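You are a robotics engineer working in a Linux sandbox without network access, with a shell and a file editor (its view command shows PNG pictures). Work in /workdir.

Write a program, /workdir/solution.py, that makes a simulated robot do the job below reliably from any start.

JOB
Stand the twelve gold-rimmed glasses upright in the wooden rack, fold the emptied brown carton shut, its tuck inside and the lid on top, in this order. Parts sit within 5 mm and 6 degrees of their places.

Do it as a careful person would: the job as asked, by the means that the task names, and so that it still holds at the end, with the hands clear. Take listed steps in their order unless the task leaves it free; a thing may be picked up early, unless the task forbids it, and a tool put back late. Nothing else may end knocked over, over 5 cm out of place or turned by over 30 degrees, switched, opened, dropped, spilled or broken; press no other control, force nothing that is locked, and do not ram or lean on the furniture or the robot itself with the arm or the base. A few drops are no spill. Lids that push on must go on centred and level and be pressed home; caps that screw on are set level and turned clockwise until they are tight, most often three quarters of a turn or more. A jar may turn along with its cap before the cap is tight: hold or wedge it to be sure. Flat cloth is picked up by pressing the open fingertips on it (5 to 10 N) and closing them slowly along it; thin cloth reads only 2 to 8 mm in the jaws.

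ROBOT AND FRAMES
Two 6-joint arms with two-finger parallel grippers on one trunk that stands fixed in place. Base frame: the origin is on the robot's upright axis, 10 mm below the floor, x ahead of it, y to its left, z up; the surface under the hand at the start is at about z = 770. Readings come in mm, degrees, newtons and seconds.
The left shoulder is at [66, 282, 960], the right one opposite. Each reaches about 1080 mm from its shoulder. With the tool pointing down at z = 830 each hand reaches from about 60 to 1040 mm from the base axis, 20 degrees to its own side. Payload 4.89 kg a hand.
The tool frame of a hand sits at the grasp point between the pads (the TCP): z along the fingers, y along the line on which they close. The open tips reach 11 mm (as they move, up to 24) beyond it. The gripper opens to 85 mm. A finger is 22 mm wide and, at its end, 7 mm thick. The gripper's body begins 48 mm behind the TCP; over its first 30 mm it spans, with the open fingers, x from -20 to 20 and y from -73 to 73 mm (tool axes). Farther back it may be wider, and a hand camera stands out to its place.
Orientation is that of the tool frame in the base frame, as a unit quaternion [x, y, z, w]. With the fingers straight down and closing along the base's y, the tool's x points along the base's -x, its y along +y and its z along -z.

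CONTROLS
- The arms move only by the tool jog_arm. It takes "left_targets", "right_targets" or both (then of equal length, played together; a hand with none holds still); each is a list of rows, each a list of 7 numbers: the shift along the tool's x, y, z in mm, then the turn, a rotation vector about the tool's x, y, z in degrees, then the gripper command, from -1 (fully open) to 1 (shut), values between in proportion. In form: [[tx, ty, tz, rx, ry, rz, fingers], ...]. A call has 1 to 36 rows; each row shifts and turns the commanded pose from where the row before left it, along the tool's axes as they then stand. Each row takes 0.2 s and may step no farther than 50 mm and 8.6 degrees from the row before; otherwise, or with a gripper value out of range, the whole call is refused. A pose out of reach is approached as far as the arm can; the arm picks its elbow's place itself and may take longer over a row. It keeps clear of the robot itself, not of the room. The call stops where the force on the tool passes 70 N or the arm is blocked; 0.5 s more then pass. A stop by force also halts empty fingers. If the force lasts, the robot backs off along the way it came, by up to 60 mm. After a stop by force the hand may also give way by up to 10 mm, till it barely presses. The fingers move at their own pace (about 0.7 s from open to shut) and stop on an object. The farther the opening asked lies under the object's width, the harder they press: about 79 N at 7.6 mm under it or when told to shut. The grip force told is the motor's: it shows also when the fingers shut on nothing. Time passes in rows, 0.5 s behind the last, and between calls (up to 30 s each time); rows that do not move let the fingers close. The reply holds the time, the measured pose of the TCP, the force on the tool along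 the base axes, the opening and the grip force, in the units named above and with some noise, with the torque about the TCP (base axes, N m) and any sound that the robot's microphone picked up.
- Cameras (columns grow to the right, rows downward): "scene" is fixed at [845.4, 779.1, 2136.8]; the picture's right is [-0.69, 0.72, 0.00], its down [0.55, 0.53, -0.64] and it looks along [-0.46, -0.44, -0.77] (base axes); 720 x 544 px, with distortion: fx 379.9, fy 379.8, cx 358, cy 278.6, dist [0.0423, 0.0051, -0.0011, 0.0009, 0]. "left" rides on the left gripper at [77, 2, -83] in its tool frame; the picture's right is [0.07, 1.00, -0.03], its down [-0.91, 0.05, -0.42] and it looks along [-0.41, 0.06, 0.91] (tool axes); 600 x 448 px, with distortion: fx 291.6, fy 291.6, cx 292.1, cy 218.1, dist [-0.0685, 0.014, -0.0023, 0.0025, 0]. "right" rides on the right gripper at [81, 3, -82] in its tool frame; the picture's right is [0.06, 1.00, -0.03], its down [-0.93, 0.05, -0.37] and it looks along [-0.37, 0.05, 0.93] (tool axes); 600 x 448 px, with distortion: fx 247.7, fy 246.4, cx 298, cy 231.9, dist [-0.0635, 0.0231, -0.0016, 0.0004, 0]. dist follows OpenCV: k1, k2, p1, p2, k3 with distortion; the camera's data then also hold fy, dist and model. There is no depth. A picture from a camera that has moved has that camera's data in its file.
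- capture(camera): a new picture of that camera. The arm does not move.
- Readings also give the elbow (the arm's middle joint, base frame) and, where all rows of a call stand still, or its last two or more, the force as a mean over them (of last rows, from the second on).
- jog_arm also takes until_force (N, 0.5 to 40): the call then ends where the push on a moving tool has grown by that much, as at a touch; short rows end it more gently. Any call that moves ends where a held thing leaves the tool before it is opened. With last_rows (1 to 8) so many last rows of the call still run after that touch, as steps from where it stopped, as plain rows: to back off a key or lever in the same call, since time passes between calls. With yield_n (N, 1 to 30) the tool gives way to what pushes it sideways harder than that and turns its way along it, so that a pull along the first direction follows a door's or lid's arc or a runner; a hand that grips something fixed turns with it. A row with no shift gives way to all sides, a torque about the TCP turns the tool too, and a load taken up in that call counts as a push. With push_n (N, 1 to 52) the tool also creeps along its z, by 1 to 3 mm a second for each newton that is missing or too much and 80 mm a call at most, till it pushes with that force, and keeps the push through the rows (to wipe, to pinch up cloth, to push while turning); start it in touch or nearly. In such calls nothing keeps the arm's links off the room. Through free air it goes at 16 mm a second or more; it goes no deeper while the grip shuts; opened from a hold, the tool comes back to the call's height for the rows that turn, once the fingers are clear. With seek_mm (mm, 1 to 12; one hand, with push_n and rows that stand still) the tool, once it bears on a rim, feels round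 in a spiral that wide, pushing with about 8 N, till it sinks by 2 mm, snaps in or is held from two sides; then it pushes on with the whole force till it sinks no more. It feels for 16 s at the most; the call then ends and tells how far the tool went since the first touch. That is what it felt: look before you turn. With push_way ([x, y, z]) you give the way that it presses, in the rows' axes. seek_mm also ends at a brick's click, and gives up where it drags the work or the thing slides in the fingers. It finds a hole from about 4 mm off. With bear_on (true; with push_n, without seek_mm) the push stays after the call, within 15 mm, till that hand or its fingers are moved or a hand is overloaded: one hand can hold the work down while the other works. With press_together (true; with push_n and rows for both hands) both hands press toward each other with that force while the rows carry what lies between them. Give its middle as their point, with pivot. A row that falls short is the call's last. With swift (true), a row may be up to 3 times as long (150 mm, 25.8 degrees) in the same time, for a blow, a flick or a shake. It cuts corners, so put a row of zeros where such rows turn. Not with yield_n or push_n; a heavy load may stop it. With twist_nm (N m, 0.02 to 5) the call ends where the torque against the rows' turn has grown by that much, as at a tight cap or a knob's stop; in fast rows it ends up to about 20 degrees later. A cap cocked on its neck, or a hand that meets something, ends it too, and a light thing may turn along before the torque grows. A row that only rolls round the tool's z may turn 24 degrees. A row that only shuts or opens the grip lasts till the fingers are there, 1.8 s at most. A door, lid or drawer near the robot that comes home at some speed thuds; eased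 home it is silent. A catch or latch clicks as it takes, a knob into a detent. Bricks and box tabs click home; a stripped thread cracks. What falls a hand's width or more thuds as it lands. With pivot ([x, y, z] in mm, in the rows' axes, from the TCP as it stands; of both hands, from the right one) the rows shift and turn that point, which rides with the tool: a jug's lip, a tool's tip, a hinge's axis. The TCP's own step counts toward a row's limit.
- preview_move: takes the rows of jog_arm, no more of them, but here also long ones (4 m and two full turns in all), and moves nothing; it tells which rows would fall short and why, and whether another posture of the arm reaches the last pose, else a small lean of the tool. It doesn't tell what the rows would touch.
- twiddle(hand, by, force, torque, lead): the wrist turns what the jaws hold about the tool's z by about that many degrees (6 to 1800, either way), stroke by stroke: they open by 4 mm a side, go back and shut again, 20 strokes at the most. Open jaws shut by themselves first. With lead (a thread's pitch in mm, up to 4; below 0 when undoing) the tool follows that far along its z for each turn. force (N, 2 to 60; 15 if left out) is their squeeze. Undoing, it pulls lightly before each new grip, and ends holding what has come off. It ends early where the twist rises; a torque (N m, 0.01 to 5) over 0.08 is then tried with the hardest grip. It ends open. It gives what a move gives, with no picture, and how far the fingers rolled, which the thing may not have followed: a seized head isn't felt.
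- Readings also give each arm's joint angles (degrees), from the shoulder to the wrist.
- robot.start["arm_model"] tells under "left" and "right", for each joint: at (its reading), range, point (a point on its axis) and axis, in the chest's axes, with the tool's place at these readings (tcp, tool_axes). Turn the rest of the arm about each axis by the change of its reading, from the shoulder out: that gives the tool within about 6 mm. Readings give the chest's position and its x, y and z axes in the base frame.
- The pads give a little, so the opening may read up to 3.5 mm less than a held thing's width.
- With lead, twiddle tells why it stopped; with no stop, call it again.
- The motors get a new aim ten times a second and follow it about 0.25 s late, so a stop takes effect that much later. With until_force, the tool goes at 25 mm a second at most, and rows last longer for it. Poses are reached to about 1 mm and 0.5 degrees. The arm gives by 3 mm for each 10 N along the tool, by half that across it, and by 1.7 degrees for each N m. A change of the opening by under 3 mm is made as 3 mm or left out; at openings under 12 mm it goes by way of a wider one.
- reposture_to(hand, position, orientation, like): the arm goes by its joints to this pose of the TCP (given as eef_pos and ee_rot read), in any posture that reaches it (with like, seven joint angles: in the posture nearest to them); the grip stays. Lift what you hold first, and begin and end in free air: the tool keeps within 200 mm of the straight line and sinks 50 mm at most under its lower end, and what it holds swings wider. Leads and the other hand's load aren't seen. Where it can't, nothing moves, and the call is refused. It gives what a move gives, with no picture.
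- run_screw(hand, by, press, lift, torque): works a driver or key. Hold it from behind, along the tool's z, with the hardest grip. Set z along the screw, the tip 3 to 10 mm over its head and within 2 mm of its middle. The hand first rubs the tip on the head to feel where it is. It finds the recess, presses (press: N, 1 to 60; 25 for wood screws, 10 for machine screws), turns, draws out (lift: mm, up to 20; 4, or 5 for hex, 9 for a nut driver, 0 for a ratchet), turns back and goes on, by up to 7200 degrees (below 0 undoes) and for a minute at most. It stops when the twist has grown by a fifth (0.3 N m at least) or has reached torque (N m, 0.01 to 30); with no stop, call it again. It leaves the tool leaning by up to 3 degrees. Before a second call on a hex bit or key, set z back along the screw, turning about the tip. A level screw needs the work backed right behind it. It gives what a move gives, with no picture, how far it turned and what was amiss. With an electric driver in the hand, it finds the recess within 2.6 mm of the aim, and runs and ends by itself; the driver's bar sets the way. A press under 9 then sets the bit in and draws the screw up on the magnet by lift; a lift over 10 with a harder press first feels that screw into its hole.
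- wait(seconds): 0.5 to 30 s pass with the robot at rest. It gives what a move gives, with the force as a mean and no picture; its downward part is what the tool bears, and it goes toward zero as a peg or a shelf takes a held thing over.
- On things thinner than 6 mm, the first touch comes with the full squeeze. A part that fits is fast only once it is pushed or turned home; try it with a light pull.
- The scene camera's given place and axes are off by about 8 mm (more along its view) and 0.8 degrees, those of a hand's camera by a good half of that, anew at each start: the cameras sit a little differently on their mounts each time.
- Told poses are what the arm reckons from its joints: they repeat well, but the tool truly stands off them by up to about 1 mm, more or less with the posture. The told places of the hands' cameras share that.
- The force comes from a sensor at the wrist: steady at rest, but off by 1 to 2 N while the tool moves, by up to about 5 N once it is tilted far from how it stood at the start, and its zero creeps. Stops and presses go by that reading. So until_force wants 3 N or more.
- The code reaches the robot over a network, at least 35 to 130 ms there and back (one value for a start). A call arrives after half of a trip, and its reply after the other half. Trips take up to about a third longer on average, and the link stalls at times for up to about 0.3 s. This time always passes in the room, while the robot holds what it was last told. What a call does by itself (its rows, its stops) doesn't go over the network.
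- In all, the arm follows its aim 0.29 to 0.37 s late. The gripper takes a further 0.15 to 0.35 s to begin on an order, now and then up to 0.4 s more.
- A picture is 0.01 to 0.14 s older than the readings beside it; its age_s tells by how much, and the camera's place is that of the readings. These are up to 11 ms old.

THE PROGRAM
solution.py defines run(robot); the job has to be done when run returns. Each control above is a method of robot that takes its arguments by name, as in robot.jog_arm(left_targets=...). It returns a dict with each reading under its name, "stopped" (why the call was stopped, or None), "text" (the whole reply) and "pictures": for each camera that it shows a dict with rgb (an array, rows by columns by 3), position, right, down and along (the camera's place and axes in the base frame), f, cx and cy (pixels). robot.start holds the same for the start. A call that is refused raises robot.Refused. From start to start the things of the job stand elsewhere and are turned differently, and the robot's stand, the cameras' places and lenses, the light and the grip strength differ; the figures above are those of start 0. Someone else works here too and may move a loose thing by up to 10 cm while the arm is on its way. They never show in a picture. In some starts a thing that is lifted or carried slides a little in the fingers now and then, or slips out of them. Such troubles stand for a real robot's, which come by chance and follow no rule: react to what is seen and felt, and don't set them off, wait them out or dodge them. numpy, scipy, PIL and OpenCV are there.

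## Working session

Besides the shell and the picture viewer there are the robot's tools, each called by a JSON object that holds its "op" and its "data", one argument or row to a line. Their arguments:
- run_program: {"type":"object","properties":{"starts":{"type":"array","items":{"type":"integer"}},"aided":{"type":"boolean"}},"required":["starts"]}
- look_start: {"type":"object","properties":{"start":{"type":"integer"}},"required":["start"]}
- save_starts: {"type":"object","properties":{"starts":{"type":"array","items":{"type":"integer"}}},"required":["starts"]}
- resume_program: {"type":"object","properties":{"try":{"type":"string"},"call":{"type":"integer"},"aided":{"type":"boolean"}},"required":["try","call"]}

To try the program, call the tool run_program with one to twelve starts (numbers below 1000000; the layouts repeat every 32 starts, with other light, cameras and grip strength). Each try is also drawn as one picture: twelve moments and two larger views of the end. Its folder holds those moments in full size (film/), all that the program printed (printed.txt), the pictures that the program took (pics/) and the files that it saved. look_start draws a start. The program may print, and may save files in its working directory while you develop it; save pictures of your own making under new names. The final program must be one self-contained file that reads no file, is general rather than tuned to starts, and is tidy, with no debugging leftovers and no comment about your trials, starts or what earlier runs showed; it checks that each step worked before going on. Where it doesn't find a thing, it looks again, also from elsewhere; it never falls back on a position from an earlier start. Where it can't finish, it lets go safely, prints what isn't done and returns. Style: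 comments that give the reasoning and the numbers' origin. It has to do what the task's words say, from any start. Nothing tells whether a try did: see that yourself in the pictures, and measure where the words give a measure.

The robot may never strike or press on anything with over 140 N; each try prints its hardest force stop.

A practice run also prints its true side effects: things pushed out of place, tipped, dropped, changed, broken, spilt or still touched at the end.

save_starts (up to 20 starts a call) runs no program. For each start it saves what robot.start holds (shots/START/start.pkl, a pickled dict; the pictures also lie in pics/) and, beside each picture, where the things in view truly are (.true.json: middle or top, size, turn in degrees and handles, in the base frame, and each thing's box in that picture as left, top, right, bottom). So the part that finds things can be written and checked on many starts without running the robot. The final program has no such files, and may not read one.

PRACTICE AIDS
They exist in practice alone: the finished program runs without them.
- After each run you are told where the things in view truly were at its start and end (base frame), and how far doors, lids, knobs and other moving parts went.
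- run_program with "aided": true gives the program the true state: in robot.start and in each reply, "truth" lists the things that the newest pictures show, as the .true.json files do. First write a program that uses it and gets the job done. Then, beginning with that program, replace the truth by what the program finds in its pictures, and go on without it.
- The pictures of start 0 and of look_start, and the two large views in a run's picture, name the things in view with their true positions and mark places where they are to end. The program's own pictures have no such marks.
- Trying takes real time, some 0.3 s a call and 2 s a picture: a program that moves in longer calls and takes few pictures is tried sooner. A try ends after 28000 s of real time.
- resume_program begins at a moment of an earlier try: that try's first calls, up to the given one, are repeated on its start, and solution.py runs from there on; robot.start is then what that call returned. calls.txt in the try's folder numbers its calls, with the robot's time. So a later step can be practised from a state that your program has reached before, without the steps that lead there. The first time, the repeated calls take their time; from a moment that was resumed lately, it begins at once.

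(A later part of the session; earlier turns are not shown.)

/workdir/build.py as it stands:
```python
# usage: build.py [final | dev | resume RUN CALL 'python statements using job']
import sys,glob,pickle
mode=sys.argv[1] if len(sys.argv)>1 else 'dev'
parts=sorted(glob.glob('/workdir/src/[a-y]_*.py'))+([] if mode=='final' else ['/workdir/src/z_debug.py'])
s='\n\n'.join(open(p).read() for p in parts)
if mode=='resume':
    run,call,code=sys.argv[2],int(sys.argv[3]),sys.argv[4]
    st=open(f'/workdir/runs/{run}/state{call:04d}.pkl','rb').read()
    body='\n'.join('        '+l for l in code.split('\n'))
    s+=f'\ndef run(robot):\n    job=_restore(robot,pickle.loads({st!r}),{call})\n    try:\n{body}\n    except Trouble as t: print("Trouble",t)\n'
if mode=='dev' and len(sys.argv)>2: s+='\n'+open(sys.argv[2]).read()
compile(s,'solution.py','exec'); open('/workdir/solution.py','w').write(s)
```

{"op": "resume_program", "data": {
  "try": "109_start165",
  "call": 123,
  "aided": true
}}

```text
start 165: the program ran to its end; ended at 1134 s after 401 calls; force stops 0; side effects: none; picture: runs/111_start165/film.png
truly, at the start (base frame, mm): wooden glass rack middle [678.0, -113.0, 778.0], turned -87.0 degrees; gold-rimmed shot glass middle [837.0, 233.0, 802.0], turned -89.0 degrees; gold-rimmed shot glass middle [837.0, 183.0, 802.0], turned -89.0 degrees; gold-rimmed shot glass middle [838.0, 133.0, 802.0], turned -89.0 degrees; gold-rimmed shot glass middle [839.0, 83.0, 802.0], turned -89.0 degrees; gold-rimmed shot glass middle [785.0, 232.0, 802.0], turned -89.0 degrees; gold-rimmed shot glass middle [786.0, 182.0, 802.0], turned -89.0 degrees; gold-rimmed shot glass middle [786.0, 132.0, 802.0], turned -89.0 degrees; gold-rimmed shot glass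 middle [787.0, 82.0, 802.0], turned -89.0 degrees; gold-rimmed shot glass middle [733.0, 232.0, 802.0], turned -89.0 degrees; gold-rimmed shot glass middle [734.0, 182.0, 802.0], turned -89.0 degrees; gold-rimmed shot glass middle [735.0, 131.0, 802.0], turned -89.0 degrees; gold-rimmed shot glass middle [735.0, 81.0, 802.0], turned -89.0 degrees; brown carton middle [786.0, 157.0, 801.0], turned -89.0 degrees; kitchen scale tare button middle [603.0, 420.0, 788.0], slid to -0.0 (shut 0.0, open 2.0); kitchen scale middle [689.0, 475.0, 778.0], turned -90.0 degrees
truly, at the end (base frame, mm): wooden glass rack middle [678.0, -113.0, 778.0], turned -87.0 degrees; gold-rimmed shot glass middle [733.0, -19.0, 808.0], turned -90.0 degrees; gold-rimmed shot glass middle [837.0, 183.0, 802.0], turned -89.0 degrees; gold-rimmed shot glass middle [620.0, -146.0, 808.0], turned -89.0 degrees; gold-rimmed shot glass middle [838.0, 83.0, 802.0], turned -89.0 degrees; gold-rimmed shot glass middle [785.0, 233.0, 802.0], turned -89.0 degrees; gold-rimmed shot glass middle [677.0, -84.0, 808.0], turned -88.0 degrees; gold-rimmed shot glass middle [743.0, -199.0, 808.0], turned 60.0 degrees; gold-rimmed shot glass middle [674.0, -22.0, 808.0], turned -89.0 degrees; gold-rimmed shot glass middle [616.0, -86.0, 808.0], turned -90.0 degrees; gold-rimmed shot glass middle [739.0, -139.0, 808.0], turned -90.0 degrees; gold-rimmed shot glass middle [612.0, -25.0, 808.0], turned -90.0 degrees; gold-rimmed shot glass middle [736.0, -80.0, 808.0], turned 65.0 degrees; brown carton middle [786.0, 158.0, 801.0], turned -89.0 degrees; brown carton slotted tuck middle [598.0, 155.0, 780.0], turned to 40.1 degrees (shut 0.0, open 80.0); brown carton top flap middle [617.0, 155.0, 772.0], turned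 to 88.2 degrees (shut 0.0, open 100.0)
truly, parts that move: kitchen scale tare button slides from 0 (shut) to 2 (open) mm: -0 at the start, -0 to -0 on the way, -0 at the end; brown carton slotted tuck turns from 0 (shut) to 80 (open) degrees: 40.1 at the start, 40.1 to 40.1 on the way, 40.1 at the end; brown carton top flap turns from 0 (shut) to 100 (open) degrees: 87.7 at the start, 87.7 to 88.2 on the way, 88.2 at the end; brown carton front wall turns from 0 (shut) to 90 (open) degrees: 90 at the start, 90 to 90 on the way, 90 at the end; brown carton back wall turns from 0 (shut) to 90 (open) degrees: 41 at the start, 41 to 41.4 on the way, 41.4 at the end; brown carton lid turns from 0 (shut) to 100 (open) degrees: 60.2 at the start, 60.2 to 60.3 on the way, 60.3 at the end
T 0 a glass is not where it was
0 ['5 of the glasses are not in the rack', 'the carton is not shut']
T 1 stopped in row 7 (left hand): the held thing left the tool; the commanded pose is now the measured one
1 ['4 of the glasses are not in the rack', 'the carton is not shut']
2 ['3 of the glasses are not in the rack', 'the carton is not shut']
```

```bash
cd /workdir && grep "DROP\|glass n\|TROUBLE\|take_by_side\|^==" runs/111_start165/log.txt | cut -c1-170
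```

```text
DROP
== recover () after call 139
    glass n4 [669.1 -77.2 809.4] [-25.3  15.4  95.5] q0.72 true (2, 18)
    glass n8 [669.1 -77.2 809.2] [-25.7  15.7  95.4] q0.67 true (2, 18)
    glass n4 [643.2 -53.5 854.8] [ 66.7 -74.4  -2.4] q0.42 true (2, 94)
    glass n8 [643.3 -53.7 854.8] [ 68.3 -72.9  -4.9] q0.40 true (2, 94)
    glass n12 [643.5 -53.9 854.9] [ 68.  -73.1  -6.1] q0.39 true (2, 94)
== rack_loose () after call 215
c217  l t440 feel<take_by_side<rack_loose<rack_stray [632.7 -43.5 939.7] e [-0.6 -0.6 -0.1] F [-0.1  0.1 -0.5] gap 60.8   
c218  l t444 feel<take_by_side<rack_loose<rack_stray [633.3 -43.4 865.3] e [ 0.  -0.5  0.5] F [ 0.4 -0.1  0.2] gap 60.8   
c219  l t446 grip<take_by_side<rack_loose<rack_stray [633.3 -43.5 865.4] e [ 0.  -0.6  0.6] F [ 0.3 -0.3  0.3] gap 38.4   
== rack_loose () after call 235
!! TROUBLE rack_loose Trouble('a glass is not where it was')
== recover () after call 237
DROP
== recover () after call 263
    glass n4 [741.2  81.3 831.9] [-99.8   3.7  -4.7] q0.36 true (74, 180)
    glass n8 [741.8  81.2 830.5] [-99.8   3.5  -4.5] q0.36 true (73, 180)
    glass n12 [743.1  80.8 830.7] [-99.6   2.6  -8.4] q0.36 true (73, 180)
    glass n4 [644.1 -53.2 856.3] [ -5.9 -99.1  12. ] q0.59 true (1, 84)
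    glass n8 [644.3 -53.3 855.6] [ -6.  -99.   12.6] q0.55 true (2, 84)
    glass n12 [644.2 -53.2 855.8] [ -4.9 -99.1  12.2] q0.50 true (1, 84)
== rack_loose () after call 351
c353  l t752 feel<take_by_side<rack_loose<rack_stray [645.3 -38.  938.2] e [0.4 0.4 0.2] F [ 0.   0.2 -0.1] gap 61.1   
c354  l t756 feel<take_by_side<rack_loose<rack_stray [645.2 -37.7 864.1] e [0.3 0.7 1.1] F [-0.2 -0.1  0.2] gap 61.1   
c355  l t759 grip<take_by_side<rack_loose<rack_stray [645.2 -37.8 864.1] e [0.3 0.6 1.1] F [-0.1  0.   0.4] gap 39.2   
!! TROUBLE rack_loose Trouble('stopped in row 7 (left hand): the held thing left the tool; the commanded pose is now the measured one')
== recover () after call 356
    glass n4 [644.3 -54.5 816.5] [  0.8   2.1 100. ] q0.44 true (2, 0)
    glass n8 [644.4 -52.7 815.7] [  2.6  -1.6 100. ] q0.48 true (1, 0)
    glass n12 [644.7 -53.5 816.3] [  1.3   0.9 100. ] q0.47 true (1, 0)
== rack_loose () after call 414
DROP
== recover () after call 444
    glass n4 [649.4 -55.2 847.1] [ 62.5 -65.6 -42.3] q0.46 true (2, 113)
    glass n8 [649.3 -54.9 847.1] [ 61.9 -65.9 -42.7] q0.44 true (2, 113)
    glass n12 [649.3 -55.  847.5] [ 61.8 -65.7 -43.2] q0.44 true (2, 113)
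== rack_loose () after call 504
c506  l t1090 feel<take_by_side<rack_loose<rack_stray [639.3 -45.8 937.9] e [-0.8 -0.6 -0. ] F [0.1 0.4 0.4] gap 60.8   
c507  l t1094 feel<take_by_side<rack_loose<rack_stray [639.8 -45.2 864.3] e [-0.3 -0.   1.4] F [ 0.  -0.2  0.7] gap 60.5   
c508  l t1096 grip<take_by_side<rack_loose<rack_stray [639.8 -45.1 864.2] e [-0.3  0.1  1.3] F [ 0.1 -0.3  0.6] gap 39.2   
```

```bash
cd /workdir && python3 build.py final && cp -r src src_112 && diff runs/108_start165/solution.py solution.py; awk 'length>120' solution.py | wc -l; grep -n "truth\|open(\|pickle\|log(\"" solution.py; grep -n -i "trial\|start [0-9]\|earlier\|debug" solution.py
```

```text
807,808c807,812
<             plain = np.mean([find_rim(view, self.carton.at(cell(seat)), self.size, 3)[2] for view in views])
<             (self.upright if plain > 0.8 else self.upturned).append(seat)  # A rim that shows whole scores 1.
---
>             top = self.carton.at(cell(seat))
>             plain = np.mean([find_rim(view, top, self.size, 3)[2] for view in views])
>             if 0.55 < plain < 0.85:  # From afar, a rim in shade and a foot with gold shining through look alike.
>                 close = self.left.fingers(3).look_at(top, 170, rz(self.carton.yaw) @ DOWN)
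>                 plain = find_rim(close, top, self.size, 3)[2]
>             (self.upturned if plain < 0.85 else self.upright).append(seat)  # A rim that shows whole scores 1.
1114,1116c1118,1122
<         # It may also lie on the rack or on the carton, or have sunk some way between the dividers.
<         grounds = np.vstack([table] + [table[thing.covers(table)] * [1, 1, 0] + thing.at((thing.top - sunk) * Z) * Z
<                                        for thing, sunk in ((self.rack, 3), (self.carton, 3), (self.carton, 15))])
---
>         # It may also lie on the rack or on the carton, or have sunk some way between rims or dividers.
>         levels = ((self.rack, RACK_TOP - 3), (self.rack, RACK_TOP - POCKET_DEPTH + GLASS_HEIGHT - 12),
>                   (self.carton, CARTON_TOP - 3), (self.carton, CARTON_TOP - 15))
>         grounds = np.vstack([table] + [table[thing.covers(table)] * [1, 1, 0] + thing.at(level * Z) * Z
>                                        for thing, level in levels])
0
```

{"op": "run_program", "data": {
  "starts": [193,197,203,206,209,212,213,216,217,220,221,222]
}}

```text
start 193: the program ran to its end; ended at 927 s after 405 calls; force stops 0; side effects: none; picture: runs/112_start193/film.png
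truly, at the start (base frame, mm): wooden glass rack middle [757.0, -51.0, 770.0], turned -94.0 degrees; gold-rimmed shot glass middle [911.0, 291.0, 795.0], turned -107.0 degrees; gold-rimmed shot glass middle [896.0, 241.0, 795.0], turned -107.0 degrees; gold-rimmed shot glass middle [880.0, 191.0, 795.0], turned -107.0 degrees; gold-rimmed shot glass middle [864.0, 142.0, 795.0], turned -107.0 degrees; gold-rimmed shot glass middle [860.0, 307.0, 795.0], turned -107.0 degrees; gold-rimmed shot glass middle [845.0, 257.0, 795.0], turned -107.0 degrees; gold-rimmed shot glass middle [829.0, 207.0, 795.0], turned -107.0 degrees; gold-rimmed shot glass middle [813.0, 158.0, 795.0], turned -107.0 degrees; gold-rimmed shot glass middle [809.0, 323.0, 795.0], turned -107.0 degrees; gold-rimmed shot glass middle [793.0, 273.0, 795.0], turned -107.0 degrees; gold-rimmed shot glass middle [778.0, 223.0, 795.0], turned -107.0 degrees; gold-rimmed shot glass middle [762.0, 174.0, 795.0], turned -107.0 degrees; brown carton middle [837.0, 232.0, 794.0], turned -107.0 degrees; kitchen scale tare button middle [705.0, 451.0, 780.0], slid to -0.0 (shut 0.0, open 2.0); brown carton slotted tuck middle [650.0, 291.0, 773.0], turned to 40.0 degrees (shut 0.0, open 80.0)
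truly, at the end (base frame, mm): wooden glass rack middle [612.0, 170.0, 842.0], turned 1.0 degrees; gold-rimmed shot glass middle [707.0, 110.0, 873.0], turned -12.0 degrees; gold-rimmed shot glass middle [706.0, 172.0, 873.0], turned 142.0 degrees; gold-rimmed shot glass middle [644.0, 171.0, 873.0], turned -20.0 degrees; gold-rimmed shot glass middle [581.0, 169.0, 873.0], turned 138.0 degrees; gold-rimmed shot glass middle [704.0, 236.0, 873.0], turned 142.0 degrees; gold-rimmed shot glass middle [645.0, 107.0, 873.0], turned -13.0 degrees; gold-rimmed shot glass middle [642.0, 233.0, 873.0], turned 142.0 degrees; gold-rimmed shot glass middle [518.0, 168.0, 872.0], turned -13.0 degrees; gold-rimmed shot glass middle [582.0, 107.0, 873.0], turned -14.0 degrees; gold-rimmed shot glass middle [578.0, 233.0, 873.0], turned 141.0 degrees; gold-rimmed shot glass middle [520.0, 107.0, 872.0], turned -12.0 degrees; gold-rimmed shot glass middle [517.0, 230.0, 872.0], turned 143.0 degrees; brown carton middle [635.0, 213.0, 794.0], turned -90.0 degrees; brown carton top flap middle [578.0, 213.0, 829.0], turned to -0.0 degrees (shut 0.0, open 100.0); brown carton front wall middle [552.0, 213.0, 796.0], turned to 0.4 degrees (shut 0.0, open 90.0)
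truly, parts that move: kitchen scale tare button slides from 0 (shut) to 2 (open) mm: -0 at the start, -0 to -0 on the way, -0 at the end; brown carton slotted tuck turns from 0 (shut) to 80 (open) degrees: 40 at the start, -2.5 to 40.1 on the way, -0.8 at the end; brown carton lid turns from 0 (shut) to 100 (open) degrees: 60 at the start, -0 to 60.5 on the way, -0 at the end; brown carton front wall turns from 0 (shut) to 90 (open) degrees: 90 at the start, 0.4 to 90 on the way, 0.4 at the end; brown carton top flap turns from 0 (shut) to 100 (open) degrees: 87.1 at the start, -0 to 91.2 on the way, -0 at the end; brown carton back wall turns from 0 (shut) to 90 (open) degrees: 40.1 at the start, 40.1 to 42 on the way, 42 at the end
Done.

start 197: the program ran to its end; ended at 900 s after 394 calls; force stops 0; side effects: none; picture: runs/112_start197/film.png
truly, at the start (base frame, mm): wooden glass rack middle [678.0, -113.0, 778.0], turned -87.0 degrees; gold-rimmed shot glass middle [837.0, 233.0, 802.0], turned -89.0 degrees; gold-rimmed shot glass middle [837.0, 183.0, 802.0], turned -89.0 degrees; gold-rimmed shot glass middle [838.0, 133.0, 802.0], turned -89.0 degrees; gold-rimmed shot glass middle [839.0, 83.0, 802.0], turned -89.0 degrees; gold-rimmed shot glass middle [785.0, 232.0, 802.0], turned -89.0 degrees; gold-rimmed shot glass middle [786.0, 182.0, 802.0], turned -89.0 degrees; gold-rimmed shot glass middle [786.0, 132.0, 802.0], turned -89.0 degrees; gold-rimmed shot glass middle [787.0, 82.0, 802.0], turned -89.0 degrees; gold-rimmed shot glass middle [733.0, 232.0, 802.0], turned -89.0 degrees; gold-rimmed shot glass middle [734.0, 182.0, 802.0], turned -89.0 degrees; gold-rimmed shot glass middle [735.0, 131.0, 802.0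], turned -89.0 degrees; gold-rimmed shot glass middle [735.0, 81.0, 802.0], turned -89.0 degrees; brown carton middle [786.0, 157.0, 801.0], turned -89.0 degrees; kitchen scale tare button middle [603.0, 420.0, 788.0], slid to -0.0 (shut 0.0, open 2.0); kitchen scale middle [689.0, 475.0, 778.0], turned -90.0 degrees
truly, at the end (base frame, mm): wooden glass rack middle [609.0, 94.0, 847.0], turned 0.0 degrees; gold-rimmed shot glass middle [518.0, 153.0, 877.0], turned -3.0 degrees; gold-rimmed shot glass middle [698.0, 35.0, 877.0], turned 139.0 degrees; gold-rimmed shot glass middle [640.0, 34.0, 877.0], turned -2.0 degrees; gold-rimmed shot glass middle [699.0, 96.0, 877.0], turned 142.0 degrees; gold-rimmed shot glass middle [577.0, 93.0, 877.0], turned 145.0 degrees; gold-rimmed shot glass middle [641.0, 94.0, 877.0], turned 3.0 degrees; gold-rimmed shot glass middle [700.0, 154.0, 877.0], turned 141.0 degrees; gold-rimmed shot glass middle [518.0, 94.0, 877.0], turned -2.0 degrees; gold-rimmed shot glass middle [579.0, 33.0, 877.0], turned -2.0 degrees; gold-rimmed shot glass middle [637.0, 155.0, 877.0], turned 140.0 degrees; gold-rimmed shot glass middle [519.0, 33.0, 876.0], turned -2.0 degrees; gold-rimmed shot glass middle [577.0, 154.0, 877.0], turned 141.0 degrees; brown carton middle [631.0, 134.0, 801.0], turned -90.0 degrees; brown carton top flap middle [577.0, 134.0, 835.0], turned to -0.0 degrees (shut 0.0, open 100.0); brown carton front wall middle [551.0, 134.0, 803.0], turned to 0.4 degrees (shut 0.0, open 90.0)
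truly, parts that move: kitchen scale tare button slides from 0 (shut) to 2 (open) mm: -0 at the start, -0 to -0 on the way, -0 at the end; brown carton lid turns from 0 (shut) to 100 (open) degrees: 60 at the start, -0 to 60.4 on the way, -0 at the end; brown carton slotted tuck turns from 0 (shut) to 80 (open) degrees: 40 at the start, -0.3 to 40.1 on the way, -0.3 at the end; brown carton front wall turns from 0 (shut) to 90 (open) degrees: 90 at the start, 0.4 to 90 on the way, 0.4 at the end; brown carton top flap turns from 0 (shut) to 100 (open) degrees: 87 at the start, -0 to 91.2 on the way, -0 at the end; brown carton back wall turns from 0 (shut) to 90 (open) degrees: 40.1 at the start, 40.1 to 41.7 on the way, 41.7 at the end
Done.

start 203: the program ran to its end; ended at 899 s after 397 calls; force stops 0; side effects: none; picture: runs/112_start203/film.png
truly, at the start (base frame, mm): wooden glass rack middle [727.0, -133.0, 778.0], turned -113.0 degrees; gold-rimmed shot glass middle [912.0, 199.0, 804.0], turned -113.0 degrees; gold-rimmed shot glass middle [891.0, 149.0, 804.0], turned -113.0 degrees; gold-rimmed shot glass middle [870.0, 99.0, 804.0], turned -113.0 degrees; gold-rimmed shot glass middle [849.0, 48.0, 804.0], turned -113.0 degrees; gold-rimmed shot glass middle [860.0, 220.0, 804.0], turned -113.0 degrees; gold-rimmed shot glass middle [839.0, 170.0, 804.0], turned -113.0 degrees; gold-rimmed shot glass middle [818.0, 120.0, 804.0], turned -113.0 degrees; gold-rimmed shot glass middle [797.0, 70.0, 804.0], turned -113.0 degrees; gold-rimmed shot glass middle [808.0, 242.0, 804.0], turned -113.0 degrees; gold-rimmed shot glass middle [788.0, 192.0, 804.0], turned -113.0 degrees; gold-rimmed shot glass middle [767.0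, 142.0, 804.0], turned -113.0 degrees; gold-rimmed shot glass middle [746.0, 92.0, 804.0], turned -113.0 degrees; brown carton middle [829.0, 145.0, 803.0], turned -113.0 degrees; kitchen scale tare button middle [624.0, 368.0, 787.0], slid to -0.0 (shut 0.0, open 2.0); brown carton slotted tuck middle [641.0, 224.0, 781.0], turned to 40.0 degrees (shut 0.0, open 80.0)
truly, at the end (base frame, mm): wooden glass rack middle [592.0, 117.0, 852.0], turned 0.0 degrees; gold-rimmed shot glass middle [626.0, 117.0, 885.0], turned -24.0 degrees; gold-rimmed shot glass middle [688.0, 117.0, 885.0], turned 140.0 degrees; gold-rimmed shot glass middle [494.0, 117.0, 885.0], turned 0.0 degrees; gold-rimmed shot glass middle [559.0, 117.0, 885.0], turned 116.0 degrees; gold-rimmed shot glass middle [689.0, 183.0, 885.0], turned 142.0 degrees; gold-rimmed shot glass middle [690.0, 53.0, 885.0], turned -1.0 degrees; gold-rimmed shot glass middle [625.0, 182.0, 885.0], turned 140.0 degrees; gold-rimmed shot glass middle [625.0, 52.0, 885.0], turned 0.0 degrees; gold-rimmed shot glass middle [559.0, 53.0, 885.0], turned -1.0 degrees; gold-rimmed shot glass middle [558.0, 184.0, 885.0], turned 141.0 degrees; gold-rimmed shot glass middle [494.0, 52.0, 885.0], turned -2.0 degrees; gold-rimmed shot glass middle [495.0, 183.0, 885.0], turned 141.0 degrees; brown carton middle [614.0, 160.0, 803.0], turned -90.0 degrees; brown carton top flap middle [555.0, 160.0, 840.0], turned to -0.0 degrees (shut 0.0, open 100.0); brown carton front wall middle [528.0, 161.0, 805.0], turned to 0.4 degrees (shut 0.0, open 90.0)
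truly, parts that move: kitchen scale tare button slides from 0 (shut) to 2 (open) mm: -0 at the start, -0 to -0 on the way, -0 at the end; brown carton slotted tuck turns from 0 (shut) to 80 (open) degrees: 40 at the start, -1.9 to 40.2 on the way, -0.7 at the end; brown carton lid turns from 0 (shut) to 100 (open) degrees: 60 at the start, -0 to 60.6 on the way, -0 at the end; brown carton back wall turns from 0 (shut) to 90 (open) degrees: 40.2 at the start, 40.2 to 42.2 on the way, 42.2 at the end; brown carton front wall turns from 0 (shut) to 90 (open) degrees: 90 at the start, 0.4 to 90 on the way, 0.4 at the end; brown carton top flap turns from 0 (shut) to 100 (open) degrees: 87.7 at the start, -0 to 90.3 on the way, -0 at the end
Done.

start 206: the program ran to its end; ended at 959 s after 408 calls; force stops 0; side effects: none; picture: runs/112_start206/film.png
truly, at the start (base frame, mm): wooden glass rack middle [736.0, -139.0, 770.0], turned -87.0 degrees; gold-rimmed shot glass middle [884.0, 236.0, 794.0], turned -91.0 degrees; gold-rimmed shot glass middle [884.0, 185.0, 794.0], turned -91.0 degrees; gold-rimmed shot glass middle [883.0, 133.0, 794.0], turned -91.0 degrees; gold-rimmed shot glass middle [883.0, 82.0, 794.0], turned -91.0 degrees; gold-rimmed shot glass middle [831.0, 236.0, 794.0], turned -91.0 degrees; gold-rimmed shot glass middle [831.0, 185.0, 794.0], turned -91.0 degrees; gold-rimmed shot glass middle [830.0, 134.0, 794.0], turned -91.0 degrees; gold-rimmed shot glass middle [830.0, 82.0, 794.0], turned -91.0 degrees; gold-rimmed shot glass middle [778.0, 237.0, 794.0], turned -91.0 degrees; gold-rimmed shot glass middle [778.0, 186.0, 794.0], turned -91.0 degrees; gold-rimmed shot glass middle [778.0, 134.0,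 794.0], turned -91.0 degrees; gold-rimmed shot glass middle [777.0, 83.0, 794.0], turned -91.0 degrees; brown carton middle [831.0, 159.0, 793.0], turned -91.0 degrees; kitchen scale tare button middle [694.0, 373.0, 780.0], slid to -0.0 (shut 0.0, open 2.0); kitchen scale middle [786.0, 418.0, 770.0], turned -96.0 degrees
truly, at the end (base frame, mm): wooden glass rack middle [617.0, 65.0, 841.0], turned 5.0 degrees; gold-rimmed shot glass middle [519.0, 119.0, 871.0], turned 5.0 degrees; gold-rimmed shot glass middle [713.0, 13.0, 871.0], turned 147.0 degrees; gold-rimmed shot glass middle [648.0, 68.0, 871.0], turned 6.0 degrees; gold-rimmed shot glass middle [711.0, 73.0, 871.0], turned 146.0 degrees; gold-rimmed shot glass middle [585.0, 64.0, 871.0], turned 146.0 degrees; gold-rimmed shot glass middle [654.0, 7.0, 871.0], turned 9.0 degrees; gold-rimmed shot glass middle [705.0, 136.0, 871.0], turned 147.0 degrees; gold-rimmed shot glass middle [524.0, 58.0, 871.0], turned 6.0 degrees; gold-rimmed shot glass middle [592.0, 2.0, 871.0], turned 7.0 degrees; gold-rimmed shot glass middle [643.0, 129.0, 871.0], turned 147.0 degrees; gold-rimmed shot glass middle [529.0, -5.0, 871.0], turned 8.0 degrees; gold-rimmed shot glass middle [581.0, 124.0, 871.0], turned 148.0 degrees; brown carton middle [634.0, 108.0, 793.0], turned -86.0 degrees; brown carton top flap middle [578.0, 104.0, 829.0], turned to -0.0 degrees (shut 0.0, open 100.0); brown carton front wall middle [552.0, 102.0, 796.0], turned to 0.4 degrees (shut 0.0, open 90.0)
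truly, parts that move: kitchen scale tare button slides from 0 (shut) to 2 (open) mm: -0 at the start, -0 to -0 on the way, -0 at the end; brown carton lid turns from 0 (shut) to 100 (open) degrees: 60 at the start, -0 to 60.5 on the way, -0 at the end; brown carton slotted tuck turns from 0 (shut) to 80 (open) degrees: 40 at the start, -2.1 to 40 on the way, -1 at the end; brown carton back wall turns from 0 (shut) to 90 (open) degrees: 40.1 at the start, 40.1 to 42.3 on the way, 42.3 at the end; brown carton front wall turns from 0 (shut) to 90 (open) degrees: 90 at the start, 0.4 to 90 on the way, 0.4 at the end; brown carton top flap turns from 0 (shut) to 100 (open) degrees: 87.1 at the start, -0 to 91.2 on the way, -0 at the end
Done.

start 209: the program ran to its end; ended at 1102 s after 472 calls; force stops 0; side effects: none; picture: runs/112_start209/film.png
truly, at the start (base frame, mm): wooden glass rack middle [782.0, -139.0, 770.0], turned -96.0 degrees; gold-rimmed shot glass middle [888.0, 232.0, 796.0], turned -81.0 degrees; gold-rimmed shot glass middle [897.0, 179.0, 796.0], turned -81.0 degrees; gold-rimmed shot glass middle [905.0, 126.0, 796.0], turned -81.0 degrees; gold-rimmed shot glass middle [913.0, 73.0, 796.0], turned -81.0 degrees; gold-rimmed shot glass middle [834.0, 224.0, 796.0], turned -81.0 degrees; gold-rimmed shot glass middle [842.0, 171.0, 796.0], turned -81.0 degrees; gold-rimmed shot glass middle [850.0, 118.0, 796.0], turned -81.0 degrees; gold-rimmed shot glass middle [859.0, 65.0, 796.0], turned -81.0 degrees; gold-rimmed shot glass middle [780.0, 215.0, 796.0], turned -81.0 degrees; gold-rimmed shot glass middle [788.0, 162.0, 796.0], turned -81.0 degrees; gold-rimmed shot glass middle [796.0, 109.0, 796.0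], turned -81.0 degrees; gold-rimmed shot glass middle [804.0, 56.0, 796.0], turned -81.0 degrees; brown carton middle [846.0, 144.0, 794.0], turned -81.0 degrees; kitchen scale tare button middle [697.0, 421.0, 780.0], slid to -0.0 (shut 0.0, open 2.0); brown carton slotted tuck middle [648.0, 114.0, 773.0], turned to 40.0 degrees (shut 0.0, open 80.0)
truly, at the end (base frame, mm): wooden glass rack middle [630.0, 85.0, 844.0], turned 12.0 degrees; gold-rimmed shot glass middle [521.0, 130.0, 875.0], turned 27.0 degrees; gold-rimmed shot glass middle [736.0, 41.0, 876.0], turned 153.0 degrees; gold-rimmed shot glass middle [659.0, 93.0, 876.0], turned 8.0 degrees; gold-rimmed shot glass middle [723.0, 105.0, 876.0], turned 155.0 degrees; gold-rimmed shot glass middle [598.0, 78.0, 876.0], turned 133.0 degrees; gold-rimmed shot glass middle [675.0, 28.0, 876.0], turned 27.0 degrees; gold-rimmed shot glass middle [710.0, 167.0, 876.0], turned 150.0 degrees; gold-rimmed shot glass middle [534.0, 66.0, 875.0], turned 27.0 degrees; gold-rimmed shot glass middle [610.0, 17.0, 875.0], turned 27.0 degrees; gold-rimmed shot glass middle [649.0, 154.0, 876.0], turned 150.0 degrees; gold-rimmed shot glass middle [548.0, 3.0, 875.0], turned 27.0 degrees; gold-rimmed shot glass middle [584.0, 142.0, 876.0], turned 155.0 degrees; brown carton middle [644.0, 130.0, 794.0], turned -78.0 degrees; brown carton top flap middle [587.0, 118.0, 831.0], turned to -0.0 degrees (shut 0.0, open 100.0); brown carton front wall middle [561.0, 113.0, 797.0], turned to 0.4 degrees (shut 0.0, open 90.0)
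truly, parts that move: kitchen scale tare button slides from 0 (shut) to 2 (open) mm: -0 at the start, -0 to -0 on the way, -0 at the end; brown carton slotted tuck turns from 0 (shut) to 80 (open) degrees: 40 at the start, -0.2 to 40 on the way, -0.1 at the end; brown carton front wall turns from 0 (shut) to 90 (open) degrees: 90 at the start, 0.4 to 90 on the way, 0.4 at the end; brown carton lid turns from 0 (shut) to 100 (open) degrees: 60 at the start, -0 to 60.6 on the way, -0 at the end; brown carton top flap turns from 0 (shut) to 100 (open) degrees: 87.1 at the start, -0 to 91.1 on the way, -0 at the end; brown carton back wall turns from 0 (shut) to 90 (open) degrees: 40.2 at the start, 40.2 to 43.4 on the way, 43.4 at the end
Trouble: stopped in row 7 (left hand): the held thing left the tool; the commanded pose is now the measured one
Done.

start 212: the program ran to its end; ended at 985 s after 421 calls; force stops 0; side effects: none; picture: runs/112_start212/film.png
truly, at the start (base frame, mm): wooden glass rack middle [673.0, -185.0, 765.0], turned -112.0 degrees; gold-rimmed shot glass middle [844.0, 137.0, 791.0], turned -104.0 degrees; gold-rimmed shot glass middle [831.0, 85.0, 791.0], turned -104.0 degrees; gold-rimmed shot glass middle [818.0, 33.0, 791.0], turned -104.0 degrees; gold-rimmed shot glass middle [805.0, -18.0, 791.0], turned -104.0 degrees; gold-rimmed shot glass middle [791.0, 151.0, 791.0], turned -104.0 degrees; gold-rimmed shot glass middle [778.0, 99.0, 791.0], turned -104.0 degrees; gold-rimmed shot glass middle [765.0, 47.0, 791.0], turned -104.0 degrees; gold-rimmed shot glass middle [752.0, -5.0, 791.0], turned -104.0 degrees; gold-rimmed shot glass middle [737.0, 164.0, 791.0], turned -104.0 degrees; gold-rimmed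 shot glass middle [724.0, 112.0, 791.0], turned -104.0 degrees; gold-rimmed shot glass middle [711.0, 60.0, 791.0], turned -104.0 degrees; gold-rimmed shot glass middle [698.0, 9.0, 791.0], turned -104.0 degrees; brown carton middle [771.0, 73.0, 790.0], turned -104.0 degrees; kitchen scale tare button middle [618.0, 368.0, 775.0], slid to -0.0 (shut 0.0, open 2.0); brown carton slotted tuck middle [577.0, 122.0, 768.0], turned to 40.0 degrees (shut 0.0, open 80.0)
truly, at the end (base frame, mm): wooden glass rack middle [585.0, 62.0, 839.0], turned 0.0 degrees; gold-rimmed shot glass middle [617.0, 62.0, 871.0], turned -14.0 degrees; gold-rimmed shot glass middle [680.0, 61.0, 871.0], turned 140.0 degrees; gold-rimmed shot glass middle [681.0, -2.0, 871.0], turned 7.0 degrees; gold-rimmed shot glass middle [553.0, 62.0, 871.0], turned 115.0 degrees; gold-rimmed shot glass middle [681.0, 127.0, 871.0], turned 140.0 degrees; gold-rimmed shot glass middle [488.0, 62.0, 871.0], turned 8.0 degrees; gold-rimmed shot glass middle [617.0, 126.0, 871.0], turned 145.0 degrees; gold-rimmed shot glass middle [616.0, -2.0, 871.0], turned 8.0 degrees; gold-rimmed shot glass middle [552.0, -2.0, 871.0], turned 7.0 degrees; gold-rimmed shot glass middle [551.0, 127.0, 871.0], turned 140.0 degrees; gold-rimmed shot glass middle [488.0, -3.0, 871.0], turned 7.0 degrees; gold-rimmed shot glass middle [486.0, 127.0, 871.0], turned 145.0 degrees; brown carton middle [606.0, 103.0, 790.0], turned -91.0 degrees; kitchen scale tare button middle [618.0, 368.0, 775.0], slid to -0.0 (shut 0.0, open 2.0); brown carton top flap middle [548.0, 104.0, 826.0], turned to -0.0 degrees (shut 0.0, open 100.0)
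truly, parts that move: kitchen scale tare button slides from 0 (shut) to 2 (open) mm: -0 at the start, -0 to -0 on the way, -0 at the end; brown carton slotted tuck turns from 0 (shut) to 80 (open) degrees: 40 at the start, -1.1 to 40.2 on the way, -0.7 at the end; brown carton lid turns from 0 (shut) to 100 (open) degrees: 60 at the start, -0 to 60.6 on the way, -0 at the end; brown carton back wall turns from 0 (shut) to 90 (open) degrees: 40.2 at the start, 40.2 to 42.3 on the way, 42.3 at the end; brown carton front wall turns from 0 (shut) to 90 (open) degrees: 90 at the start, 90 to 90 on the way, 90 at the end; brown carton top flap turns from 0 (shut) to 100 (open) degrees: 87.1 at the start, -0 to 91.1 on the way, -0 at the end
Trouble: a glass is not where it was
Done.

start 213: the program ran to its end; ended at 915 s after 399 calls; force stops 0; side effects: none; picture: runs/112_start213/film.png
truly, at the start (base frame, mm): wooden glass rack middle [706.0, -91.0, 766.0], turned -98.0 degrees; gold-rimmed shot glass middle [810.0, 282.0, 792.0], turned -83.0 degrees; gold-rimmed shot glass middle [817.0, 229.0, 792.0], turned -83.0 degrees; gold-rimmed shot glass middle [824.0, 177.0, 792.0], turned -83.0 degrees; gold-rimmed shot glass middle [831.0, 124.0, 792.0], turned -83.0 degrees; gold-rimmed shot glass middle [756.0, 275.0, 792.0], turned -83.0 degrees; gold-rimmed shot glass middle [763.0, 222.0, 792.0], turned -83.0 degrees; gold-rimmed shot glass middle [770.0, 170.0, 792.0], turned -83.0 degrees; gold-rimmed shot glass middle [776.0, 117.0, 792.0], turned -83.0 degrees; gold-rimmed shot glass middle [702.0, 268.0, 792.0], turned -83.0 degrees; gold-rimmed shot glass middle [709.0, 215.0, 792.0], turned -83.0 degrees; gold-rimmed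 shot glass middle [715.0, 163.0, 792.0], turned -83.0 degrees; gold-rimmed shot glass middle [722.0, 110.0, 792.0], turned -83.0 degrees; brown carton middle [766.0, 196.0, 791.0], turned -83.0 degrees; kitchen scale tare button middle [604.0, 446.0, 776.0], slid to -0.0 (shut 0.0, open 2.0); brown carton slotted tuck middle [568.0, 171.0, 769.0], turned to 40.0 degrees (shut 0.0, open 80.0)
truly, at the end (base frame, mm): wooden glass rack middle [612.0, 135.0, 839.0], turned 9.0 degrees; gold-rimmed shot glass middle [715.0, 88.0, 871.0], turned 25.0 degrees; gold-rimmed shot glass middle [706.0, 151.0, 871.0], turned 150.0 degrees; gold-rimmed shot glass middle [643.0, 141.0, 871.0], turned 7.0 degrees; gold-rimmed shot glass middle [579.0, 131.0, 871.0], turned 133.0 degrees; gold-rimmed shot glass middle [697.0, 213.0, 871.0], turned 149.0 degrees; gold-rimmed shot glass middle [654.0, 76.0, 871.0], turned 25.0 degrees; gold-rimmed shot glass middle [634.0, 203.0, 871.0], turned 151.0 degrees; gold-rimmed shot glass middle [516.0, 120.0, 871.0], turned 26.0 degrees; gold-rimmed shot glass middle [590.0, 66.0, 871.0], turned 25.0 degrees; gold-rimmed shot glass middle [569.0, 195.0, 871.0], turned 148.0 degrees; gold-rimmed shot glass middle [526.0, 58.0, 871.0], turned 25.0 degrees; gold-rimmed shot glass middle [507.0, 184.0, 871.0], turned 150.0 degrees; brown carton middle [625.0, 179.0, 791.0], turned -82.0 degrees; brown carton top flap middle [568.0, 171.0, 827.0], turned to -0.0 degrees (shut 0.0, open 100.0); brown carton front wall middle [542.0, 167.0, 793.0], turned to 0.4 degrees (shut 0.0, open 90.0)
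truly, parts that move: kitchen scale tare button slides from 0 (shut) to 2 (open) mm: -0 at the start, -0 to -0 on the way, -0 at the end; brown carton slotted tuck turns from 0 (shut) to 80 (open) degrees: 40 at the start, -0.3 to 40.2 on the way, 0.2 at the end; brown carton lid turns from 0 (shut) to 100 (open) degrees: 60 at the start, -0 to 60.6 on the way, -0 at the end; brown carton front wall turns from 0 (shut) to 90 (open) degrees: 90 at the start, 0.4 to 90 on the way, 0.4 at the end; brown carton top flap turns from 0 (shut) to 100 (open) degrees: 87.1 at the start, -0 to 91.1 on the way, -0 at the end; brown carton back wall turns from 0 (shut) to 90 (open) degrees: 40.2 at the start, 40.2 to 42.2 on the way, 42.2 at the end
Done.

start 216: the program ran to its end; ended at 934 s after 391 calls; force stops 0; side effects: none; picture: runs/112_start216/film.png
truly, at the start (base frame, mm): wooden glass rack middle [759.0, -54.0, 773.0], turned -88.0 degrees; gold-rimmed shot glass middle [884.0, 298.0, 798.0], turned -94.0 degrees; gold-rimmed shot glass middle [880.0, 245.0, 798.0], turned -94.0 degrees; gold-rimmed shot glass middle [876.0, 192.0, 798.0], turned -94.0 degrees; gold-rimmed shot glass middle [872.0, 140.0, 798.0], turned -94.0 degrees; gold-rimmed shot glass middle [830.0, 302.0, 798.0], turned -94.0 degrees; gold-rimmed shot glass middle [826.0, 249.0, 798.0], turned -94.0 degrees; gold-rimmed shot glass middle [821.0, 197.0, 798.0], turned -94.0 degrees; gold-rimmed shot glass middle [817.0, 144.0, 798.0], turned -94.0 degrees; gold-rimmed shot glass middle [775.0, 306.0, 798.0], turned -94.0 degrees; gold-rimmed shot glass middle [771.0, 254.0, 798.0], turned -94.0 degrees; gold-rimmed shot glass middle [767.0, 201.0,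 798.0], turned -94.0 degrees; gold-rimmed shot glass middle [763.0, 148.0, 798.0], turned -94.0 degrees; brown carton middle [824.0, 223.0, 797.0], turned -94.0 degrees; kitchen scale tare button middle [617.0, 442.0, 782.0], slid to -0.0 (shut 0.0, open 2.0); brown carton slotted tuck middle [625.0, 238.0, 776.0], turned to 40.0 degrees (shut 0.0, open 80.0)
truly, at the end (base frame, mm): wooden glass rack middle [608.0, 167.0, 846.0], turned 0.0 degrees; gold-rimmed shot glass middle [512.0, 232.0, 877.0], turned -6.0 degrees; gold-rimmed shot glass middle [703.0, 103.0, 877.0], turned 143.0 degrees; gold-rimmed shot glass middle [639.0, 166.0, 877.0], turned -4.0 degrees; gold-rimmed shot glass middle [704.0, 166.0, 877.0], turned 140.0 degrees; gold-rimmed shot glass middle [575.0, 167.0, 877.0], turned 143.0 degrees; gold-rimmed shot glass middle [639.0, 104.0, 877.0], turned -6.0 degrees; gold-rimmed shot glass middle [702.0, 232.0, 878.0], turned 142.0 degrees; gold-rimmed shot glass middle [512.0, 168.0, 877.0], turned -6.0 degrees; gold-rimmed shot glass middle [576.0, 102.0, 877.0], turned -6.0 degrees; gold-rimmed shot glass middle [639.0, 231.0, 877.0], turned 143.0 degrees; gold-rimmed shot glass middle [513.0, 102.0, 877.0], turned -6.0 degrees; gold-rimmed shot glass middle [573.0, 231.0, 877.0], turned 142.0 degrees; brown carton middle [629.0, 210.0, 797.0], turned -90.0 degrees; brown carton top flap middle [572.0, 210.0, 833.0], turned to -0.0 degrees (shut 0.0, open 100.0); brown carton front wall middle [545.0, 210.0, 799.0], turned to 0.4 degrees (shut 0.0, open 90.0)
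truly, parts that move: kitchen scale tare button slides from 0 (shut) to 2 (open) mm: -0 at the start, -0 to -0 on the way, -0 at the end; brown carton slotted tuck turns from 0 (shut) to 80 (open) degrees: 40 at the start, -2.3 to 40.2 on the way, -0.9 at the end; brown carton lid turns from 0 (shut) to 100 (open) degrees: 60 at the start, -0 to 60.6 on the way, -0 at the end; brown carton top flap turns from 0 (shut) to 100 (open) degrees: 87.1 at the start, -0 to 91.1 on the way, -0 at the end; brown carton back wall turns from 0 (shut) to 90 (open) degrees: 40.2 at the start, 40.2 to 42.4 on the way, 42.4 at the end; brown carton front wall turns from 0 (shut) to 90 (open) degrees: 90 at the start, 0.4 to 90 on the way, 0.4 at the end
Done.

start 217: the program ran to its end; ended at 934 s after 393 calls; force stops 0; side effects: none; picture: runs/112_start217/film.png
truly, at the start (base frame, mm): wooden glass rack middle [735.0, -43.0, 762.0], turned -78.0 degrees; gold-rimmed shot glass middle [861.0, 314.0, 788.0], turned -96.0 degrees; gold-rimmed shot glass middle [855.0, 260.0, 788.0], turned -96.0 degrees; gold-rimmed shot glass middle [850.0, 206.0, 788.0], turned -96.0 degrees; gold-rimmed shot glass middle [845.0, 152.0, 788.0], turned -96.0 degrees; gold-rimmed shot glass middle [805.0, 320.0, 788.0], turned -96.0 degrees; gold-rimmed shot glass middle [800.0, 266.0, 788.0], turned -96.0 degrees; gold-rimmed shot glass middle [795.0, 212.0, 788.0], turned -96.0 degrees; gold-rimmed shot glass middle [789.0, 158.0, 788.0], turned -96.0 degrees; gold-rimmed shot glass middle [750.0, 325.0, 788.0], turned -96.0 degrees; gold-rimmed shot glass middle [744.0, 271.0, 788.0], turned -96.0 degrees; gold-rimmed shot glass middle [739.0, 217.0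, 788.0], turned -96.0 degrees; gold-rimmed shot glass middle [734.0, 163.0, 788.0], turned -96.0 degrees; brown carton middle [797.0, 239.0, 787.0], turned -96.0 degrees; kitchen scale tare button middle [636.0, 488.0, 772.0], slid to -0.0 (shut 0.0, open 2.0); kitchen scale middle [710.0, 557.0, 762.0], turned -80.0 degrees
truly, at the end (base frame, mm): wooden glass rack middle [602.0, 195.0, 837.0], turned 0.0 degrees; gold-rimmed shot glass middle [635.0, 132.0, 869.0], turned -18.0 degrees; gold-rimmed shot glass middle [699.0, 131.0, 869.0], turned 145.0 degrees; gold-rimmed shot glass middle [505.0, 261.0, 869.0], turned -18.0 degrees; gold-rimmed shot glass middle [700.0, 194.0, 869.0], turned 144.0 degrees; gold-rimmed shot glass middle [572.0, 195.0, 869.0], turned 151.0 degrees; gold-rimmed shot glass middle [633.0, 196.0, 869.0], turned -5.0 degrees; gold-rimmed shot glass middle [700.0, 260.0, 869.0], turned 142.0 degrees; gold-rimmed shot glass middle [570.0, 131.0, 869.0], turned -19.0 degrees; gold-rimmed shot glass middle [505.0, 196.0, 869.0], turned -18.0 degrees; gold-rimmed shot glass middle [635.0, 260.0, 869.0], turned 140.0 degrees; gold-rimmed shot glass middle [505.0, 130.0, 869.0], turned -19.0 degrees; gold-rimmed shot glass middle [570.0, 261.0, 869.0], turned 141.0 degrees; brown carton middle [626.0, 240.0, 787.0], turned -90.0 degrees; brown carton top flap middle [567.0, 240.0, 824.0], turned to -0.0 degrees (shut 0.0, open 100.0); brown carton front wall middle [540.0, 240.0, 789.0], turned to 0.4 degrees (shut 0.0, open 90.0)
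truly, parts that move: kitchen scale tare button slides from 0 (shut) to 2 (open) mm: -0 at the start, -0 to -0 on the way, -0 at the end; brown carton lid turns from 0 (shut) to 100 (open) degrees: 60 at the start, -0 to 60.6 on the way, -0 at the end; brown carton front wall turns from 0 (shut) to 90 (open) degrees: 90 at the start, 0.4 to 90 on the way, 0.4 at the end; brown carton slotted tuck turns from 0 (shut) to 80 (open) degrees: 40 at the start, 0.5 to 40.2 on the way, 1.3 at the end; brown carton top flap turns from 0 (shut) to 100 (open) degrees: 87.1 at the start, -0 to 91.2 on the way, -0 at the end; brown carton back wall turns from 0 (shut) to 90 (open) degrees: 40.2 at the start, 40.2 to 42.3 on the way, 42.3 at the end
Done.

start 220: the program ran to its end; ended at 925 s after 390 calls; force stops 0; side effects: none; picture: runs/112_start220/film.png
truly, at the start (base frame, mm): wooden glass rack middle [687.0, -115.0, 776.0], turned -80.0 degrees; gold-rimmed shot glass middle [836.0, 233.0, 800.0], turned -82.0 degrees; gold-rimmed shot glass middle [842.0, 184.0, 800.0], turned -82.0 degrees; gold-rimmed shot glass middle [849.0, 136.0, 800.0], turned -82.0 degrees; gold-rimmed shot glass middle [855.0, 87.0, 800.0], turned -82.0 degrees; gold-rimmed shot glass middle [785.0, 226.0, 800.0], turned -82.0 degrees; gold-rimmed shot glass middle [792.0, 178.0, 800.0], turned -82.0 degrees; gold-rimmed shot glass middle [798.0, 129.0, 800.0], turned -82.0 degrees; gold-rimmed shot glass middle [805.0, 80.0, 800.0], turned -82.0 degrees; gold-rimmed shot glass middle [735.0, 220.0, 800.0], turned -82.0 degrees; gold-rimmed shot glass middle [742.0, 171.0, 800.0], turned -82.0 degrees; gold-rimmed shot glass middle [748.0, 122.0, 800.0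], turned -82.0 degrees; gold-rimmed shot glass middle [755.0, 73.0, 800.0], turned -82.0 degrees; brown carton middle [795.0, 153.0, 799.0], turned -82.0 degrees; kitchen scale tare button middle [604.0, 417.0, 787.0], slid to -0.0 (shut 0.0, open 2.0); kitchen scale middle [696.0, 462.0, 777.0], turned -97.0 degrees
truly, at the end (base frame, mm): wooden glass rack middle [624.0, 84.0, 844.0], turned 8.0 degrees; gold-rimmed shot glass middle [661.0, 30.0, 873.0], turned 6.0 degrees; gold-rimmed shot glass middle [719.0, 38.0, 874.0], turned 147.0 degrees; gold-rimmed shot glass middle [654.0, 88.0, 874.0], turned 9.0 degrees; gold-rimmed shot glass middle [712.0, 97.0, 874.0], turned 154.0 degrees; gold-rimmed shot glass middle [594.0, 81.0, 873.0], turned 152.0 degrees; gold-rimmed shot glass middle [528.0, 130.0, 873.0], turned 6.0 degrees; gold-rimmed shot glass middle [705.0, 155.0, 874.0], turned 152.0 degrees; gold-rimmed shot glass middle [602.0, 22.0, 873.0], turned 5.0 degrees; gold-rimmed shot glass middle [535.0, 72.0, 873.0], turned 6.0 degrees; gold-rimmed shot glass middle [646.0, 147.0, 874.0], turned 149.0 degrees; gold-rimmed shot glass middle [544.0, 13.0, 873.0], turned 6.0 degrees; gold-rimmed shot glass middle [586.0, 140.0, 873.0], turned 148.0 degrees; brown carton middle [640.0, 127.0, 799.0], turned -83.0 degrees; brown carton top flap middle [587.0, 120.0, 833.0], turned to -0.0 degrees (shut 0.0, open 100.0); kitchen scale tare button middle [604.0, 417.0, 787.0], slid to -0.0 (shut 0.0, open 2.0)
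truly, parts that move: kitchen scale tare button slides from 0 (shut) to 2 (open) mm: -0 at the start, -0 to -0 on the way, -0 at the end; brown carton lid turns from 0 (shut) to 100 (open) degrees: 60 at the start, -0 to 60.4 on the way, -0 at the end; brown carton front wall turns from 0 (shut) to 90 (open) degrees: 90 at the start, 90 to 90 on the way, 90 at the end; brown carton slotted tuck turns from 0 (shut) to 80 (open) degrees: 40 at the start, -5.1 to 40.1 on the way, 4.2 at the end; brown carton top flap turns from 0 (shut) to 100 (open) degrees: 87 at the start, -0 to 91.8 on the way, -0 at the end; brown carton back wall turns from 0 (shut) to 90 (open) degrees: 40.1 at the start, 40.1 to 41.7 on the way, 41.7 at the end
Done.

start 221: the program ran to its end; ended at 882 s after 372 calls; force stops 0; side effects: glass rack is still touched; picture: runs/112_start221/film.png
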